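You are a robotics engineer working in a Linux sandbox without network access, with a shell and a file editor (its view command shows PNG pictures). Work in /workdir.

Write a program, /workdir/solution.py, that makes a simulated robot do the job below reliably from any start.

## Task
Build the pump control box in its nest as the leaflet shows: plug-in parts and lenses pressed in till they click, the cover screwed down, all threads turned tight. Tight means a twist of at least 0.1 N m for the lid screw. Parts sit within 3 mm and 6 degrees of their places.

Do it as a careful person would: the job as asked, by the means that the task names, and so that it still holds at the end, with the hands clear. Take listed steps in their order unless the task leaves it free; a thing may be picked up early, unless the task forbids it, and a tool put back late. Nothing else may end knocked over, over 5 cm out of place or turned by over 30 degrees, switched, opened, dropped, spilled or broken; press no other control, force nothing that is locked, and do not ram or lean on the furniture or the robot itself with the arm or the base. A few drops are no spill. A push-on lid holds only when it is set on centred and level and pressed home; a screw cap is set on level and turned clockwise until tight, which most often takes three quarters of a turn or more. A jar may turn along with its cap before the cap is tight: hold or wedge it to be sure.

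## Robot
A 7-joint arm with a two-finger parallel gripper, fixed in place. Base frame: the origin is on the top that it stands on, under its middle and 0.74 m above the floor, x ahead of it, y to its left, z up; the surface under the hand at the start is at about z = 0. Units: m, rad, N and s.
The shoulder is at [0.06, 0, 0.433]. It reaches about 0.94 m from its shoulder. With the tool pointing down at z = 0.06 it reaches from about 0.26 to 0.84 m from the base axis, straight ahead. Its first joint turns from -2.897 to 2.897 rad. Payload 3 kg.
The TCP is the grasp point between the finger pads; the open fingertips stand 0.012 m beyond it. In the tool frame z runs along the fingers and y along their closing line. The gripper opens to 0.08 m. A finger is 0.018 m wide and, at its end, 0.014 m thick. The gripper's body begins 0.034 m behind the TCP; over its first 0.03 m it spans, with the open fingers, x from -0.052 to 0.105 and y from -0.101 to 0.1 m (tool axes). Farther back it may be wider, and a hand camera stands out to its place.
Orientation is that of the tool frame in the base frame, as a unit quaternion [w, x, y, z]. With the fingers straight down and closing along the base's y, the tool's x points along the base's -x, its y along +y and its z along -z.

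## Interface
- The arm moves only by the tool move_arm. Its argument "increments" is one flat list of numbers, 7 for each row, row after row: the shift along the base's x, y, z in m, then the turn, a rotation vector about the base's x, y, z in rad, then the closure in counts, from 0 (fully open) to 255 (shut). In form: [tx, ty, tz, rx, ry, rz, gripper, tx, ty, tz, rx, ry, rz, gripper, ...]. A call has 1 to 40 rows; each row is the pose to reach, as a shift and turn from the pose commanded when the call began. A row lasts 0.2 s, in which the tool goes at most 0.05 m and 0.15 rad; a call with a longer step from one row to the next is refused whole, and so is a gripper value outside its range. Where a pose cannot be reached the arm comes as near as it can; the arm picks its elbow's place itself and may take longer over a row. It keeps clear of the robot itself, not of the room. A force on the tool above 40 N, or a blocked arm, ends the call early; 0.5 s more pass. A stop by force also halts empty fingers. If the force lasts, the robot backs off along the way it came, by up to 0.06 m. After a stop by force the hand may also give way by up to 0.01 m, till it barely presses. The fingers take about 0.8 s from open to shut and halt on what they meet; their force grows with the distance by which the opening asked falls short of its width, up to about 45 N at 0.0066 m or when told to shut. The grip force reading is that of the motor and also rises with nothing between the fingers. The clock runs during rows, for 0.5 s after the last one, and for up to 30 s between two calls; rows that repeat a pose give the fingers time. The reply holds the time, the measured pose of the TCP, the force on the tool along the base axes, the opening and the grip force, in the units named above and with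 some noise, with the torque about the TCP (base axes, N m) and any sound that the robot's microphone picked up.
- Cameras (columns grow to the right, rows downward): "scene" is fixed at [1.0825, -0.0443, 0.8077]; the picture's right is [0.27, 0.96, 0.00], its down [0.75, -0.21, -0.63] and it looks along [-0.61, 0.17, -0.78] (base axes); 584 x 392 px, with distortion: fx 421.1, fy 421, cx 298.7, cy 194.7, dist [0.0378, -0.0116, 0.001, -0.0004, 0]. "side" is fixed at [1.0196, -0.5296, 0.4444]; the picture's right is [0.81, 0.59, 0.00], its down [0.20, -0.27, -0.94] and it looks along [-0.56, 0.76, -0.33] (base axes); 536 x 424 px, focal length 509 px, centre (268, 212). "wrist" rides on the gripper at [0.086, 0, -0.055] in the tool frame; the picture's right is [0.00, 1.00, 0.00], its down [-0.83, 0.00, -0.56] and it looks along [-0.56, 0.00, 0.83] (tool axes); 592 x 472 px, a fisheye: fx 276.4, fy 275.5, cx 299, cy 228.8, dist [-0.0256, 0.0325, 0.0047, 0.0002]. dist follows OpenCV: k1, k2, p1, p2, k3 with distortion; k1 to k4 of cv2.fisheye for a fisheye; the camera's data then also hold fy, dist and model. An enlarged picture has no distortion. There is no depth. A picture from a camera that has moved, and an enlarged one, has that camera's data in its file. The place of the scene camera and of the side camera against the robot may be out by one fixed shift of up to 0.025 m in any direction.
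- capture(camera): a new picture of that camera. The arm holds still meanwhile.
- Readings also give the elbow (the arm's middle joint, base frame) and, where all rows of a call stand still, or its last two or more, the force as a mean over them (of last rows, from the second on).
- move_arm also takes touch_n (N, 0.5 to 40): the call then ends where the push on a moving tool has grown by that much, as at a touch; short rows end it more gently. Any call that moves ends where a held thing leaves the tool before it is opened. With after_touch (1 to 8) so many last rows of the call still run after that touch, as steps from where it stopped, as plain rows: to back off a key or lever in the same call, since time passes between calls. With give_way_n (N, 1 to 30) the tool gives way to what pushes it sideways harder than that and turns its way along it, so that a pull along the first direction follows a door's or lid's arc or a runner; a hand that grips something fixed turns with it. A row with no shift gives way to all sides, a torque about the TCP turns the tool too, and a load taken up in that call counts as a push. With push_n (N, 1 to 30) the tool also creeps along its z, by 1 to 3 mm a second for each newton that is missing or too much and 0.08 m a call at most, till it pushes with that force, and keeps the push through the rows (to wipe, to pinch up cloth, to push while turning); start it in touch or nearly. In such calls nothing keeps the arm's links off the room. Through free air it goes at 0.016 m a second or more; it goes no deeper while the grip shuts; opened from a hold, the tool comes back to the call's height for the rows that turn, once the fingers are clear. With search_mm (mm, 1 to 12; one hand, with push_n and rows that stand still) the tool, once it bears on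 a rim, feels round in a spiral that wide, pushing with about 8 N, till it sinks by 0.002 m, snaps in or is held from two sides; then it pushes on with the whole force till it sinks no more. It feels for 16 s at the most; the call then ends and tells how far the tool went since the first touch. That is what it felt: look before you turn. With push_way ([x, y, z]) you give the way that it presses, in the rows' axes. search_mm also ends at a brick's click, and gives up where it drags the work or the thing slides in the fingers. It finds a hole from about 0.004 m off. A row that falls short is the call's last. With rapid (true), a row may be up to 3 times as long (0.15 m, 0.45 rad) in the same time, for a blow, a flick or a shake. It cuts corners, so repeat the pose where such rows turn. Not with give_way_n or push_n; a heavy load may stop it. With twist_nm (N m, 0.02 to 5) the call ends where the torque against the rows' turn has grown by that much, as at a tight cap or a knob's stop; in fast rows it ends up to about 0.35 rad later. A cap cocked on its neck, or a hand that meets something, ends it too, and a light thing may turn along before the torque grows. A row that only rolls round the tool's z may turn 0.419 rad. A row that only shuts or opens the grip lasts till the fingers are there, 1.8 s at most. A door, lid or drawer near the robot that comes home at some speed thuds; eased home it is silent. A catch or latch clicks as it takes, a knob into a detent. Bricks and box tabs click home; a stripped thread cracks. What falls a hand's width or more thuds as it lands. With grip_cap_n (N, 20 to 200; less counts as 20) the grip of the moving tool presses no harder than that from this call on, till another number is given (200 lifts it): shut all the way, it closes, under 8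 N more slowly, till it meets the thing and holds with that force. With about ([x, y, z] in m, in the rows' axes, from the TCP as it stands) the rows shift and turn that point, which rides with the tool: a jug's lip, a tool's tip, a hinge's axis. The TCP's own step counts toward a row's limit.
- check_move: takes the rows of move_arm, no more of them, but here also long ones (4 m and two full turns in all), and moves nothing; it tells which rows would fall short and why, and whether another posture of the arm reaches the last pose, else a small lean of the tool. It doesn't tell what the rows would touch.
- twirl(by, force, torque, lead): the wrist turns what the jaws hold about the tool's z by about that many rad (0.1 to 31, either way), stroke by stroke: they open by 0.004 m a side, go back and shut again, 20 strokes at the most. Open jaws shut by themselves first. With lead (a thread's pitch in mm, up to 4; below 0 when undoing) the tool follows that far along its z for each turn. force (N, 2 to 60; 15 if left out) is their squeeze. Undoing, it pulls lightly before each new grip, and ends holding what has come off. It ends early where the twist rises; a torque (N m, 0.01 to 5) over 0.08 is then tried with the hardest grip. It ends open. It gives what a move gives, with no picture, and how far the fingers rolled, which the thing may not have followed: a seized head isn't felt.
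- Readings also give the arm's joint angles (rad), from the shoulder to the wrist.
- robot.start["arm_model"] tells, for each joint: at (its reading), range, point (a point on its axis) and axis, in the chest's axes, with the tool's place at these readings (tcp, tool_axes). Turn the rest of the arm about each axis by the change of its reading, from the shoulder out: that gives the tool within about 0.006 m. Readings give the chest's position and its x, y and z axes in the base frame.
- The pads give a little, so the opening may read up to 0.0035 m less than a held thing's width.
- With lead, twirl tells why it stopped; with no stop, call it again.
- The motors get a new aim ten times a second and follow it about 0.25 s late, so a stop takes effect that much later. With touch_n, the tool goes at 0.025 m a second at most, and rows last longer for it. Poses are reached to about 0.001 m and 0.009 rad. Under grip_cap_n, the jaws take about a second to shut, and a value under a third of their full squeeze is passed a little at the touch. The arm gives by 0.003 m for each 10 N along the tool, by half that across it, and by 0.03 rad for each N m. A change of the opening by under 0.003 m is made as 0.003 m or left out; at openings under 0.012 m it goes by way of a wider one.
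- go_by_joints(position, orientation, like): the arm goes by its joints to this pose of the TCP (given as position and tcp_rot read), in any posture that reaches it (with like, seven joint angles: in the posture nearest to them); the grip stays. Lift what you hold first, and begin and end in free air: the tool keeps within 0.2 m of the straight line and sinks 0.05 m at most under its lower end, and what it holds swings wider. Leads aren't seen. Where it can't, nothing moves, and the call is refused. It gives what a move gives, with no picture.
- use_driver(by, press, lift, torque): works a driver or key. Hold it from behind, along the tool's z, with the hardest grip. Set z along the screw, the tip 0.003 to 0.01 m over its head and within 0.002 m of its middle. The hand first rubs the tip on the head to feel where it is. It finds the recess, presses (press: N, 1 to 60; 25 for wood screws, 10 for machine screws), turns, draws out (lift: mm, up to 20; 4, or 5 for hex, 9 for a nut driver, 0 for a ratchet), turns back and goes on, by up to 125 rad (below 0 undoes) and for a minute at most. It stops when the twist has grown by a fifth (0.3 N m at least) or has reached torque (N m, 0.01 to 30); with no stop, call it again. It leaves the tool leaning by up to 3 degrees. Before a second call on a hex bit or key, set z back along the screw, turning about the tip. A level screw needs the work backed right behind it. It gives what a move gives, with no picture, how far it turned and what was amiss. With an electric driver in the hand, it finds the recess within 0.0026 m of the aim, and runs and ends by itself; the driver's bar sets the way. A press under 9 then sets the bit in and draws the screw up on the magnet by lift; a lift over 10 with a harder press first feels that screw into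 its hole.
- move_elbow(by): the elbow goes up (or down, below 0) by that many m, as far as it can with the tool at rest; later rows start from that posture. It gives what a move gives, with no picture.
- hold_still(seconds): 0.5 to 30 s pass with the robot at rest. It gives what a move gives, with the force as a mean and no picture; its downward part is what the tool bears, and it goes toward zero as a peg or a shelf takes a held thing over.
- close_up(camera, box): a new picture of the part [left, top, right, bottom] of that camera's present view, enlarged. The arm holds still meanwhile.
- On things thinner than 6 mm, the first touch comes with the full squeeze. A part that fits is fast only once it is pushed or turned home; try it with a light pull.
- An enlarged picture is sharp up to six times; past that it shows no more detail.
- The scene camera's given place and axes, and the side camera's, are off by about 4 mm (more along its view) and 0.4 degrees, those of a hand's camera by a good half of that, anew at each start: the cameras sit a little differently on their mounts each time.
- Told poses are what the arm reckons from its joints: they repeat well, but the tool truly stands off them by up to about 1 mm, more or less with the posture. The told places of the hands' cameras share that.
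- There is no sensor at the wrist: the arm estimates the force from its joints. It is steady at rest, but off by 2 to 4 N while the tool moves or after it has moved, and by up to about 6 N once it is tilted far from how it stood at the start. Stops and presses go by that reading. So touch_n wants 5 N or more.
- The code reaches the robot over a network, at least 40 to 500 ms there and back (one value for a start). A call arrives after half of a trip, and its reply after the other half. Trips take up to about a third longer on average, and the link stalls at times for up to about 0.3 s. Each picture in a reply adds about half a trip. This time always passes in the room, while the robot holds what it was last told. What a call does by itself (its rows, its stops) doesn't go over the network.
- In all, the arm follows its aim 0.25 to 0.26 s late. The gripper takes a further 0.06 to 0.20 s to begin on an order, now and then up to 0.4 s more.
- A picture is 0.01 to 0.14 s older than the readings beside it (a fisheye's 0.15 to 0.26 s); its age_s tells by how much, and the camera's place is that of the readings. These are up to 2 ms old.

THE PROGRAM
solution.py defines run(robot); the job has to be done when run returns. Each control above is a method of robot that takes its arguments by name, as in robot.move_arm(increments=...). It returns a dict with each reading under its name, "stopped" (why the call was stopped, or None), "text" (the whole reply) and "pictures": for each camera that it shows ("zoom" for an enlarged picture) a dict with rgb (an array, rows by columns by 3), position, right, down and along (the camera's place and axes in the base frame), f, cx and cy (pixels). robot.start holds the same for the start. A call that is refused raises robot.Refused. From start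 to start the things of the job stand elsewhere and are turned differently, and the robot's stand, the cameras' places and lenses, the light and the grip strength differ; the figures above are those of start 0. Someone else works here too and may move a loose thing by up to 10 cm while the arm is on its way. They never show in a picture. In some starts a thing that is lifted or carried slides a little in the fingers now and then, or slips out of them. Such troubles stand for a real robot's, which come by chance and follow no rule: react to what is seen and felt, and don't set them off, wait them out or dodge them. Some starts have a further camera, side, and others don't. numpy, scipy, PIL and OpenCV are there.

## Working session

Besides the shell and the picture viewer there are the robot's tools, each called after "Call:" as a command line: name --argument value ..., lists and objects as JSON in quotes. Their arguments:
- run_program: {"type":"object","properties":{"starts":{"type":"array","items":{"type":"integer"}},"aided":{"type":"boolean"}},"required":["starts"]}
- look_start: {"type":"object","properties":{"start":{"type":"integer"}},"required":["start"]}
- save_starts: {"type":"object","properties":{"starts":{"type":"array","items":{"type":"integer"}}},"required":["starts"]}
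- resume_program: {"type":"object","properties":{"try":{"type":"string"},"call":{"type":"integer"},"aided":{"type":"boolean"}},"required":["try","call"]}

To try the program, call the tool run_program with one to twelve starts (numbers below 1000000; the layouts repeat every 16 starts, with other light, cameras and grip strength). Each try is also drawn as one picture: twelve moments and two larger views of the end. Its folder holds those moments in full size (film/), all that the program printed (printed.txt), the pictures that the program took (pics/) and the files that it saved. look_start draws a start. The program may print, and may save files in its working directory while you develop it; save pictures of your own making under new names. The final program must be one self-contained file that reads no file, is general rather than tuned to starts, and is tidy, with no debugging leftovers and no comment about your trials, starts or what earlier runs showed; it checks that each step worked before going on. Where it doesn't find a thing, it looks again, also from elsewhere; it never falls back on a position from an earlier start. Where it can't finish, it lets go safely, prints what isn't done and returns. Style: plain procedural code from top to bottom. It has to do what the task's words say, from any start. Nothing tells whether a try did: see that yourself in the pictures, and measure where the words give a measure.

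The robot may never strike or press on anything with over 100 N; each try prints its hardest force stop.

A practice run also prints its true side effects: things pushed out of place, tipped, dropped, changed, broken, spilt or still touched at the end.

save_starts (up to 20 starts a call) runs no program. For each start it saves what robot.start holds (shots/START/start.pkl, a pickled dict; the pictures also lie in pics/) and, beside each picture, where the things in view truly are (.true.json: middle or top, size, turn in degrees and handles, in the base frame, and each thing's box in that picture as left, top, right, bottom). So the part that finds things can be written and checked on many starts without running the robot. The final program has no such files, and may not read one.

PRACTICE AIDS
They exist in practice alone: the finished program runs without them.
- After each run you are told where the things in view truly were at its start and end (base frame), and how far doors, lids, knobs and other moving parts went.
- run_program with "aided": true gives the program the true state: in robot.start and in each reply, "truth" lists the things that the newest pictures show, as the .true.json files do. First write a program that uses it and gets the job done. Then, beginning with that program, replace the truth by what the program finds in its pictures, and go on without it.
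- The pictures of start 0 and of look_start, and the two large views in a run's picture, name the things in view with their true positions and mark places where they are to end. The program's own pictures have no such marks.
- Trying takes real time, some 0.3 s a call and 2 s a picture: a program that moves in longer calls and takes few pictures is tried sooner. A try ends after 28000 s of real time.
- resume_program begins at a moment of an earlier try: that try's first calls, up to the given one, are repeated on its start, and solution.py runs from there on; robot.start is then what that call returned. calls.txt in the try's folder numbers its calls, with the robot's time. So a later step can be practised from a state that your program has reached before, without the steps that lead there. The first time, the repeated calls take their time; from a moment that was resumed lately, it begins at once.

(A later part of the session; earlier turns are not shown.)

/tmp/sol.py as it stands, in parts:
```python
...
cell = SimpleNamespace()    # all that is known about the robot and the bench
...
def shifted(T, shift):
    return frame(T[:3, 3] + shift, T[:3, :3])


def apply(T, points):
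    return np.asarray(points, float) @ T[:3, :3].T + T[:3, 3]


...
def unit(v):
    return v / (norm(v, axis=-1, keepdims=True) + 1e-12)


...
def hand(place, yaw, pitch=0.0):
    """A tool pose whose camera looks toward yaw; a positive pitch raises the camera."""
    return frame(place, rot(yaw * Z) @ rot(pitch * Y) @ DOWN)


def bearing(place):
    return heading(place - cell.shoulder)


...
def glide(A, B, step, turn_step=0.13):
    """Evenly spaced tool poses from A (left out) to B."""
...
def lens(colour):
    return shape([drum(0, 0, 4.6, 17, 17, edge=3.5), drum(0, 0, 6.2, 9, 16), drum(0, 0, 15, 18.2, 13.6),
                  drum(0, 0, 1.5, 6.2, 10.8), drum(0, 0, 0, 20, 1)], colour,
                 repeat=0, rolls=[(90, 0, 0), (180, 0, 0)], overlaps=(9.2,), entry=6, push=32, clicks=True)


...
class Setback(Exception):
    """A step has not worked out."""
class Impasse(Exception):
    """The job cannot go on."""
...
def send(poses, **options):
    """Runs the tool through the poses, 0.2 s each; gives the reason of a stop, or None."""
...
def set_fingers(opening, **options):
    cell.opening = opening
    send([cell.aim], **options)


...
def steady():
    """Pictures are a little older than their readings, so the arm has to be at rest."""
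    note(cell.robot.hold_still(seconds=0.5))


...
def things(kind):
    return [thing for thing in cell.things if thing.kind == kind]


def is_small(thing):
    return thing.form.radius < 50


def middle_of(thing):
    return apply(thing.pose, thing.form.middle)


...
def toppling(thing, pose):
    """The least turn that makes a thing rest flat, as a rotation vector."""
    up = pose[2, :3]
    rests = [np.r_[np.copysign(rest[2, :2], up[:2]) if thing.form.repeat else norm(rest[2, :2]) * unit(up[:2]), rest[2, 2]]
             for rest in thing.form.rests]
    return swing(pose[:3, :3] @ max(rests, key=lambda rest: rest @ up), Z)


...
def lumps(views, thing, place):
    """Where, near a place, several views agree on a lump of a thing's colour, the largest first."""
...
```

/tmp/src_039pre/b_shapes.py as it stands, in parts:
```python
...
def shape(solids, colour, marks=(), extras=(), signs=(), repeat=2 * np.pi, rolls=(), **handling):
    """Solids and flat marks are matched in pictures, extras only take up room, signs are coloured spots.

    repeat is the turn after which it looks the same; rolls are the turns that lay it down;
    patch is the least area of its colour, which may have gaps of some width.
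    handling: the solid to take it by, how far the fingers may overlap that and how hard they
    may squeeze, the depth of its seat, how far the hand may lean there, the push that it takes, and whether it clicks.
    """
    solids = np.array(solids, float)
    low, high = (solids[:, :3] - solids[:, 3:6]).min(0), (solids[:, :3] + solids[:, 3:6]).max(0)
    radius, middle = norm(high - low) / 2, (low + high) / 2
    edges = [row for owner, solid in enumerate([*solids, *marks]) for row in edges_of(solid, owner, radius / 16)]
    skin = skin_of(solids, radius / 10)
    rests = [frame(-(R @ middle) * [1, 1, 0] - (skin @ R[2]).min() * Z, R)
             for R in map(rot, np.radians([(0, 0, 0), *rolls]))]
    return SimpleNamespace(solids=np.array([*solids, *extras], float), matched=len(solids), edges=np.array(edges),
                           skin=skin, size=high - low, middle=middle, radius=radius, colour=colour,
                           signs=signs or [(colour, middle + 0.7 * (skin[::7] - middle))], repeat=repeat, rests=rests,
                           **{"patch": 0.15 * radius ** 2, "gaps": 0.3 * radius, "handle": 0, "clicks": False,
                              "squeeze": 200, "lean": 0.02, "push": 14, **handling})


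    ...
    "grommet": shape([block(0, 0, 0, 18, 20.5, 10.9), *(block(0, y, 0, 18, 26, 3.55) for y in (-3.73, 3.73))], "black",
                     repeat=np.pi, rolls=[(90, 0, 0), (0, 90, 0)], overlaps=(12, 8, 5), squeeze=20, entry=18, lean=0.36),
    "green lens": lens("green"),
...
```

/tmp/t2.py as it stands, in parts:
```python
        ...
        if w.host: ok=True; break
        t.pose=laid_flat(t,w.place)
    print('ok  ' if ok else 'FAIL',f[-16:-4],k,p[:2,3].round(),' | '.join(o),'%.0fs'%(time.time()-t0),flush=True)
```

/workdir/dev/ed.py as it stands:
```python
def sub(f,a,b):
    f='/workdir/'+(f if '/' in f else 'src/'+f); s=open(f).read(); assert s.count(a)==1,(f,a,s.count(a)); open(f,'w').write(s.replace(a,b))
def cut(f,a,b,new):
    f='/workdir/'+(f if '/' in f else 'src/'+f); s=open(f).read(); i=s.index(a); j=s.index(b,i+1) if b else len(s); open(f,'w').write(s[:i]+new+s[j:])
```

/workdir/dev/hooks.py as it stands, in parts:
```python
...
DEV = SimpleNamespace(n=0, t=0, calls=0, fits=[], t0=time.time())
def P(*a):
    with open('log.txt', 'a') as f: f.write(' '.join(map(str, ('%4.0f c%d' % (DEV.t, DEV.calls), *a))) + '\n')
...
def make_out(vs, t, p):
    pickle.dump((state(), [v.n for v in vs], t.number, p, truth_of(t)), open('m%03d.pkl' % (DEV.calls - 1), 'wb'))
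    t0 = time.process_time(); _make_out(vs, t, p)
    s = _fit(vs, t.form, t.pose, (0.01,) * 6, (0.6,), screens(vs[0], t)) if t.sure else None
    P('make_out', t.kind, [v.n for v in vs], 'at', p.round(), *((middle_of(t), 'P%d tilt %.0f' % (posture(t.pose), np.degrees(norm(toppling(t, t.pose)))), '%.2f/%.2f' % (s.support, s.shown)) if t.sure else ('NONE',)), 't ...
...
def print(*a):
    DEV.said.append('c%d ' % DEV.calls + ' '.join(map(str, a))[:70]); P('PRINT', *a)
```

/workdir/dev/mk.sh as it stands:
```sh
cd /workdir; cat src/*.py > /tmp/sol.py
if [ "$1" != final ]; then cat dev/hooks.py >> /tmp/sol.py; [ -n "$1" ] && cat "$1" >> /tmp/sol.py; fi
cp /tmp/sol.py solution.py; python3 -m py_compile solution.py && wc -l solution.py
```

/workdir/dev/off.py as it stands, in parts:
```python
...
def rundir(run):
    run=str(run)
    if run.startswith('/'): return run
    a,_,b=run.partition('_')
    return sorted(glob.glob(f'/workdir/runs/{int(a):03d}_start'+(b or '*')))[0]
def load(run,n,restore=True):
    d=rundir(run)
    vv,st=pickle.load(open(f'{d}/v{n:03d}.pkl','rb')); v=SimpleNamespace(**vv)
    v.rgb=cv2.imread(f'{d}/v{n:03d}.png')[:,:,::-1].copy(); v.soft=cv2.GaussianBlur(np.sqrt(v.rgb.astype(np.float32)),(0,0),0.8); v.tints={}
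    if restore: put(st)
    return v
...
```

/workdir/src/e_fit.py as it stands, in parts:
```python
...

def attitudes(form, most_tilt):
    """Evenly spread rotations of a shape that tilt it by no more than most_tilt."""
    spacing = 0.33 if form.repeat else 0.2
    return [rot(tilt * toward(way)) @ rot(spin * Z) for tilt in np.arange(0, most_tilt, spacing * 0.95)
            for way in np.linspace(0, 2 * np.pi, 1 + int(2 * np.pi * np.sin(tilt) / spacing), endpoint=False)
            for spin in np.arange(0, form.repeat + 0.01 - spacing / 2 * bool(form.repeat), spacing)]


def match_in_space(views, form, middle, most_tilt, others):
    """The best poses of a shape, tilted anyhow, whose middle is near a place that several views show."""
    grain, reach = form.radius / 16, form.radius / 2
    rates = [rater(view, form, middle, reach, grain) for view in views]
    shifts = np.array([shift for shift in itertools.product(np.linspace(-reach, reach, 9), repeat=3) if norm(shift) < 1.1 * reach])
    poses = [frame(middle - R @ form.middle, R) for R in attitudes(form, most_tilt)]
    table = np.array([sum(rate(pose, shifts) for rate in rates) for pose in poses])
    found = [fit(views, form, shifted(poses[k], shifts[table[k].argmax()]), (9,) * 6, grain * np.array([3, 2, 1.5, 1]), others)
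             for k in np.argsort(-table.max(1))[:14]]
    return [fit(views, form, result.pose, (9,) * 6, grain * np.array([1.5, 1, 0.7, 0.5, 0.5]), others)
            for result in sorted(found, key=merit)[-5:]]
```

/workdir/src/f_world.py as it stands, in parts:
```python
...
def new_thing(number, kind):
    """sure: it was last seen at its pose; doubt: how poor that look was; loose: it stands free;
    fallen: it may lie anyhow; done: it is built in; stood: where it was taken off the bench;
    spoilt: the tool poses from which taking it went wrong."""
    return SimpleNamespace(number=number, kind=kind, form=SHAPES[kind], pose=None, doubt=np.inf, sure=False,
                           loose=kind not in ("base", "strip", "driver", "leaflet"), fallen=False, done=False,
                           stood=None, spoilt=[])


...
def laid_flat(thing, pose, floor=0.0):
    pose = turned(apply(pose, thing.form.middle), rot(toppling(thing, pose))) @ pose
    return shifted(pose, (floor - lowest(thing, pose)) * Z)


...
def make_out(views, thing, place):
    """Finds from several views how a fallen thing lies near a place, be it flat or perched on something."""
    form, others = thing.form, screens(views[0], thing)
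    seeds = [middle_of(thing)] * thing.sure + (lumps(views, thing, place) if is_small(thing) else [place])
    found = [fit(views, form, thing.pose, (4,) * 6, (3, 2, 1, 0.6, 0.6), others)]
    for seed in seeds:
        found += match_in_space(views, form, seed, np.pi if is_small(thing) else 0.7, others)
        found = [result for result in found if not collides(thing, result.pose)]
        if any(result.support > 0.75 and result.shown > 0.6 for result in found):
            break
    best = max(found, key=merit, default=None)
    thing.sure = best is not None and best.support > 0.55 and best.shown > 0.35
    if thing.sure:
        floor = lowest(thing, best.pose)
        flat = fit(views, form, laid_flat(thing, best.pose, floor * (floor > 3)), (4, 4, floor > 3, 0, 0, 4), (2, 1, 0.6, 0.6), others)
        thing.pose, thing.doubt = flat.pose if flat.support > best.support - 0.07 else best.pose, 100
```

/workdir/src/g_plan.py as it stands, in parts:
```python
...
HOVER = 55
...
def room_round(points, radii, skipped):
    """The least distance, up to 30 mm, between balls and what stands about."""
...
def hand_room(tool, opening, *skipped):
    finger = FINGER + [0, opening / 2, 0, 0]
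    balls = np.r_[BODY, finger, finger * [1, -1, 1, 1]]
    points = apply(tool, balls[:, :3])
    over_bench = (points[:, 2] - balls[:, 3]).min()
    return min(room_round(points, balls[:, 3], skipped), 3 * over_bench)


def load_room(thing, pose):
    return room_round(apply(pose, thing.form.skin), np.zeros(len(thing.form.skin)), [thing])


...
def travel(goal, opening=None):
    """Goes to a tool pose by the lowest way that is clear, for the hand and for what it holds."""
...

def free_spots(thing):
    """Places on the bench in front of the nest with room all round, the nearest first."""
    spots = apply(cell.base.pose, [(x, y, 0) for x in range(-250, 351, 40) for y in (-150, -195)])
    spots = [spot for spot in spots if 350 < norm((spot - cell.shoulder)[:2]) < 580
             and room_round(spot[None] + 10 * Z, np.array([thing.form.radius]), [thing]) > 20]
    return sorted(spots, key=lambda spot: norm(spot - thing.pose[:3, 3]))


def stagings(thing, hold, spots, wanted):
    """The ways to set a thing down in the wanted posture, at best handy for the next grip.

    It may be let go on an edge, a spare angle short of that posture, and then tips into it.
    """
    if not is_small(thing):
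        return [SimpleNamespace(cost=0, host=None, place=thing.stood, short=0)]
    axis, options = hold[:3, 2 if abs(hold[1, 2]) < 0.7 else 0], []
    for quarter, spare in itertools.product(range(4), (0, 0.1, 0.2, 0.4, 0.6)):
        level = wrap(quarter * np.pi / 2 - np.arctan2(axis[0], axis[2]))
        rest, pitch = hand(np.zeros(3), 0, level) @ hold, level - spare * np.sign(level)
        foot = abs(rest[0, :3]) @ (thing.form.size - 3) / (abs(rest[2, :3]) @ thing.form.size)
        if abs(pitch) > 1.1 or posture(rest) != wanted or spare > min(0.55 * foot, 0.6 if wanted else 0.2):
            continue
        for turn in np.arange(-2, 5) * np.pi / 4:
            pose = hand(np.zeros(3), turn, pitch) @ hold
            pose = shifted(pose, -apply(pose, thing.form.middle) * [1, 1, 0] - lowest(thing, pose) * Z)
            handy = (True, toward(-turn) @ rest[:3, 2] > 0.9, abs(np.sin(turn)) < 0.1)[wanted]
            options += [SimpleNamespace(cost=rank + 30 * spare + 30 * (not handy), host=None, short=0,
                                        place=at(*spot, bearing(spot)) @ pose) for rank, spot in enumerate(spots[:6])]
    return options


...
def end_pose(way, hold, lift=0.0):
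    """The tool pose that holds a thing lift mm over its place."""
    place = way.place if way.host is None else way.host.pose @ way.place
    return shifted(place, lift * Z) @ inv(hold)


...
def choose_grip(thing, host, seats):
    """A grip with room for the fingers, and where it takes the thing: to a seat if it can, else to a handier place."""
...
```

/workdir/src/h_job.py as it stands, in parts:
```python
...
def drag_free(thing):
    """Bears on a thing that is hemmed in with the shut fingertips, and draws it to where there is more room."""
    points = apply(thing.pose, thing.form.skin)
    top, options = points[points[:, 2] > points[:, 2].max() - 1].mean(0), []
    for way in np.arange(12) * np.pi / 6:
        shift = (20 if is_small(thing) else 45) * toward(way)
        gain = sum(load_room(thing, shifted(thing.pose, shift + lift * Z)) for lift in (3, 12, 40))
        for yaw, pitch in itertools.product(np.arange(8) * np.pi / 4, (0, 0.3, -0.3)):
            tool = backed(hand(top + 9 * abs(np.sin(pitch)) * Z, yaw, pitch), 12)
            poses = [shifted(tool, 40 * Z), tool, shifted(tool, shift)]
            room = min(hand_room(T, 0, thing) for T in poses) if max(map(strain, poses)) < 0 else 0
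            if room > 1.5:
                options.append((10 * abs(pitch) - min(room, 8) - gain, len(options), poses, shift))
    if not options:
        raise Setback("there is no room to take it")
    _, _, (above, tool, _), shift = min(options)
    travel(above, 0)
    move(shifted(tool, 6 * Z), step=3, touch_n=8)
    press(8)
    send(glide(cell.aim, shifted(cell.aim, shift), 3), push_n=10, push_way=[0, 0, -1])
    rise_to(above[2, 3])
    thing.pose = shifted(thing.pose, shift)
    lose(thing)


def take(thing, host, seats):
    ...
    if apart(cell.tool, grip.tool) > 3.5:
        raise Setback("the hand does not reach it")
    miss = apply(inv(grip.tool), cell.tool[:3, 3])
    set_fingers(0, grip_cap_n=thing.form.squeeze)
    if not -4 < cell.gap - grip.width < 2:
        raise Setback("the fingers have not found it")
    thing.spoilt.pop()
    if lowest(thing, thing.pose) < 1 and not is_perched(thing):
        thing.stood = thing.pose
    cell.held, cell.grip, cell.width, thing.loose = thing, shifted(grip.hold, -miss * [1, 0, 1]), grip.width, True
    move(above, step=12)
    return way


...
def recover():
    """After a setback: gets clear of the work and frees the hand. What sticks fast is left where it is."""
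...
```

```bash
cd /workdir; cat > /tmp/ed5.py <<'EOF'
exec(open('/workdir/dev/ed.py').read())
cut('g_plan.py','def free_spots','def stagings','''def free_spots(thing):
    """Free places on the bench in front of the nest: first those that are near, new to the thing, and roomy for a leaning hand."""
    def cost(spot):
        cramped = hand_room(hand(spot + 27 * Z, bearing(spot), -0.6), 45, thing) < 10
        used = sum(norm(spot[:2] - pose[:2, 3]) < 45 for pose in thing.stood)
        return norm(spot - thing.pose[:3, 3]) + 300 * (cramped + used)

    spots = apply(cell.base.pose, [(x, y, 0) for x in range(-250, 351, 40) for y in (-150, -195, -240)])
    return sorted((spot for spot in spots if 350 < norm((spot - cell.shoulder)[:2]) < 580
                   and room_round(spot[None] + 10 * Z, np.array([thing.form.radius]), [thing]) > 20), key=cost)


''')
sub('g_plan.py','place=thing.stood, short=0','place=thing.stood[-1], short=0')
sub('f_world.py','stood=None, spoilt','stood=[], spoilt')
sub('f_world.py','stood: where it was taken off the bench','stood: the poses from which it was taken off the bench')
sub('h_job.py','thing.stood = thing.pose','thing.stood.append(thing.pose)')
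sub('h_job.py','''        for yaw, pitch in itertools.product(np.arange(8) * np.pi / 4, (0, 0.3, -0.3)):''','''        gain -= 2 * max(norm((top + shift - cell.shoulder)[:2]) - 680, 0)
        for yaw, pitch in itertools.product(np.arange(8) * np.pi / 4 + bearing(top), (0, 0.3, -0.3, 0.7)):''')
sub('/tmp/t2.py'.replace('/tmp/','../tmp/'),"        t.pose=laid_flat(t,w.place)","        t.stood.append(t.pose); t.pose=laid_flat(t,w.place)")
EOF
python3 /tmp/ed5.py; (OMP_NUM_THREADS=1 timeout 400 python3 /tmp/t2.py 1 280 > /tmp/o1.txt 2>&1 &) ; OMP_NUM_THREADS=1 timeout 400 python3 /tmp/t2.py 2 280 > /tmp/o2.txt 2>&1; sleep 20; cat /tmp/o1.txt /tmp/o2.txt | wc -l;  cat /tmp/o1.txt /tmp/o2.txt | awk -F'|' 'NF>3 || /FAIL/ || /lens/' | sort -k3,3 | cut -c1-170 | head -50;  cat /tmp/o1.txt /tmp/o2.txt | awk -F'|' '{n[NF]++} END {for (k in n) print k, n[k]}'
```

```text
66
FAIL start44/s259 fuse [868. 193.] NONE 1s
ok   start35/s685 green lens [585. 263.] P2 w17 -20>47 | P1 w17 0>0 | P1 w17 -28>51 | P0 w17 0>0 17s
FAIL start46/s128 grommet [105. -36.] NONE 9s
ok   start44/s100 grommet [198. 191.] P1 w11 45>45 | P1 w11 0>0 | P1 w11 45>-34 | P0 w11 0>-0 18s
ok   start47/s119 grommet [222.  -8.] P1 w18 28>28 | P1 w11 0>0 | P1 w11 -28>51 | P0 w11 0>0 18s
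ok   start44/s321 motor plug [643.  75.] P1 w25 0>0 | P1 w25 0>0 | P1 w25 0>0 | P1 w33 -28>56 | P0 w12 0>0 36s
ok   start35/s704 red lens [594. 231.] P2 w17 -20>47 | P1 w17 0>0 | P1 w17 -28>51 | P0 w17 0>0 19s
ok   start35/s704 red lens [668. 246.] P1 w17 -28>51 | P0 w17 0>0 4s
ok   start39/s685 red lens [624. 230.] P2 w17 -20>47 | P1 w17 0>0 | P1 w17 -28>51 | P0 w17 0>0 23s
ok   start39/s685 red lens [685. 343.] P1 w17 0>0 | P1 w17 -28>51 | P0 w17 0>0 10s
ok   start39/s685 red lens [699. 339.] P2 w17 -20>47 | P1 w17 0>0 | P1 w17 -28>51 | P0 w17 0>0 21s
ok   start43/s641 red lens [600. 179.] P1 w20 -10>-10 | P1 w17 -28>51 | P0 w17 0>0 14s
ok   start43/s641 red lens [645. 234.] P1 w17 -28>51 | P0 w17 0>0 4s
ok   start43/s641 red lens [655. 391.] P2 w17 -20>47 | P1 w17 0>0 | P1 w17 -28>51 | P0 w17 0>0 35s
FAIL start39/s554 screw [832. 355.] NONE 0s
FAIL start42/s414 screw [696. 253.] NONE 3s
FAIL start44/s527 screw [737. 263.] NONE 3s
FAIL start47/s519 screw [ 801. -294.] NONE 2s
1 9
2 19
3 30
4 7
5 1
```

```bash
cd /workdir; cat > dev/drops.py <<'EOF'

# ---- practice: let things fall on purpose, to exercise the recovery
import zlib
DROP = SimpleNamespace(done=set(), rng=None, job=None, p=0.75, pB=0.3)
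_set_in = set_in
def set_in(thing, way):
    rng = DROP.rng
    if thing.number not in DROP.done:
        DROP.done.add(thing.number)
        if rng.random() < (DROP.p if is_small(thing) and DROP.job == 'A' else 1):
            goal = end_pose(way, cell.grip, HOVER); mode = rng.choice(['lift', 'travel', 'seat'], p=[0.25, 0.45, 0.3])
            if mode != 'lift':
                t = 1.0 if mode == 'seat' else rng.uniform(0.3, 0.97)
                path = glide(cell.aim, goal, 5); T = path[min(int(t * len(path)), len(path) - 1)]
                T = shifted(T, [*rng.normal(0, 2, 2), 0])
                while min(hand_room(T, cell.gap + 10), load_room(thing, T @ cell.grip)) < 15 and T[2, 3] < 250: T = shifted(T, 10 * Z)
                try: travel(T)
                except Setback: pass
            way_on = unit((goal - cell.aim)[:3, 3] * [1, 1, 0]) * 22 if mode == 'travel' else Z * (10 if mode == 'lift' else 0)
            P('DROP', thing.kind, mode, apply(cell.tool @ cell.grip, thing.form.middle).round())
            cell.opening = min(cell.width + 12, 80)
            send([shifted(cell.aim, k * way_on) for k in (1, 2)])
            steady(); set_fingers(0)
            if mode != 'seat': raise Setback('dropped')
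    return _set_in(thing, way)
_build_in2 = build_in
def build_in(kind, host, seats):
    if not seats: return
    try: _build_in2(kind, host, seats)
    except Impasse as e:
        P('PRINT GAVE UP', kind, e); DEV.said.append('GAVE UP ' + kind)
        if kind in ('board', 'cover'): raise
        with contextlib.suppress(Setback): recover()
        for t in things(kind):
            if t.number in DROP.done and not t.done: t.done = True
        seats.pop(0)
_survey2 = survey
def survey():
    _survey2()
    DROP.rng = np.random.default_rng(zlib.crc32(cell.lens.rgb.tobytes()))
    c = things('cover')[0].pose[:3, 3]
    DROP.job = 'B' if DROP.rng.random() < DROP.pB or (c[0] < 50 and c[1] < 290) else 'A'
    P('JOB', DROP.job)
    for kind, host, seats in DROP.steps:
        if (kind in ('cover', 'screw', 'green lens', 'red lens')) != (DROP.job == 'B'): seats.clear()
_steps2 = leaflet_steps
def leaflet_steps():
    DROP.steps = _steps2(); return DROP.steps
def screw_down(thing, seat): pass
_find2 = find
def find(thing):
    global examine
    ex, n = examine, [0]
    def limited(t, p):
        n[0] += 1
        if n[0] > 5: raise Impasse('not found')
        ex(t, p)
    examine = limited
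    try: _find2(thing)
    finally: examine = ex
EOF
sh dev/mk.sh dev/drops.py; cat > /tmp/t4.py <<'EOF'
exec(open('/workdir/dev/off.py').read())
import re
log=open(rundir('38_36')+'/log.txt').read()
ns=[int(f[-7:-4]) for f in sorted(glob.glob(rundir('38_36')+'/v*.pkl'))]; print([n for n in ns if 75<n<110])
vs=[load('38_36',n) for n in [n for n in ns if n>84][:4]]
t=[t for t in things('grommet') if not t.sure][0]; t.fallen=True
for v in vs: v.pose=v.told@cell.eye
p=middle_of(t)*[1,1,0]; t0=time.time(); print(p,lumps(vs,t,p),time.time()-t0)
make_out(vs,t,p); print(t.sure,middle_of(t),np.degrees(norm(toppling(t,t.pose))),time.time()-t0)
k,h,seats=leaflet_steps()[0]
g,w=choose_grip(t,h,seats); print(g,time.time()-t0)
EOF
timeout 500 python3 /tmp/t4.py
```

```text
1860 solution.py
[78, 83, 87, 90, 93, 96, 99, 102, 106]
[402.68 190.48   0.  ] [array([404.39, 192.01,  37.48]), array([403.51, 190.29,  19.3 ]), array([402.81, 192.9 ,  58.89])] 0.2661476135253906
True [404.39 191.73  37.27] 67.67133118677762 14.786863327026367
namespace(cost=np.float64(2.862504862001805), tool=array([[ -0.98,   0.06,   0.17, 403.58],
       [  0.05,   0.99,  -0.11, 192.19],
       [ -0.17,  -0.1 ,  -0.98,  41.29],
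       [  0.  ,   0.  ,   0.  ,   1.  ]]), width=np.float64(11.01), depth=np.float64(20.0), hold=array([[-0.84, -0.  ,  0.54, -4.95],
       [-0.  , -1.  , -0.  ,  0.  ],
       [ 0.54, -0.  ,  0.84, -3.46],
       [ 0.  ,  0.  ,  0.  ,  1.  ]]), span=np.float64(11.01), rough=np.True_, room={4: np.True_}, opening=np.float64(23.009999999999998)) 15.697404861450195
```

```bash
cd /workdir; cat > /tmp/ed6.py <<'EOF'
exec(open('/workdir/dev/ed.py').read())
sub('b_shapes.py','''"squeeze": 200, "lean": 0.02, "push": 14, **handling})''','''"squeeze": 200, "lean": 0.02, "push": 14, "most_tilt": 0.7 if radius > 50 else np.pi,
                              **handling})''')
sub('b_shapes.py','squeeze=20, entry=18, lean=0.36),','squeeze=20, entry=18, lean=0.36,\n                     most_tilt=1.6),')
sub('b_shapes.py','''patch is the least area of its colour, which may have gaps of some width.''','''most_tilt bounds its tilt after a fall; patch is the least area of its colour, which may have gaps of some width.''')
sub('e_fit.py','def attitudes(form, most_tilt):\n    """Evenly spread rotations of a shape that tilt it by no more than most_tilt."""','def attitudes(form):\n    """The rotations that a shape may have after a fall, evenly spread."""')
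sub('e_fit.py','np.arange(0, most_tilt, spacing','np.arange(0, form.most_tilt, spacing')
sub('e_fit.py','def match_in_space(views, form, middle, most_tilt, others):','def match_in_space(views, form, middle, others):')
sub('e_fit.py','attitudes(form, most_tilt)]','attitudes(form)]')
sub('f_world.py','seed, np.pi if is_small(thing) else 0.7, others','seed, others')
sub('f_world.py','if is_small(thing) else [place])','if is_small(thing) else [place + 30 * Z])')
EOF
python3 /tmp/ed6.py; timeout 500 python3 /tmp/t4.py | head -4; sh dev/mk.sh dev/drops.py
```

```text
[78, 83, 87, 90, 93, 96, 99, 102, 106]
[402.68 190.48   0.  ] [array([404.39, 192.01,  37.48]), array([403.51, 190.29,  19.3 ]), array([402.81, 192.9 ,  58.89])] 0.26779723167419434
True [404.39 191.74  37.26] 23.044146481075853 9.483735084533691
namespace(cost=np.float64(1.8662163684074264), tool=array([[  1.  ,  -0.07,  -0.01, 404.57],
1862 solution.py
```

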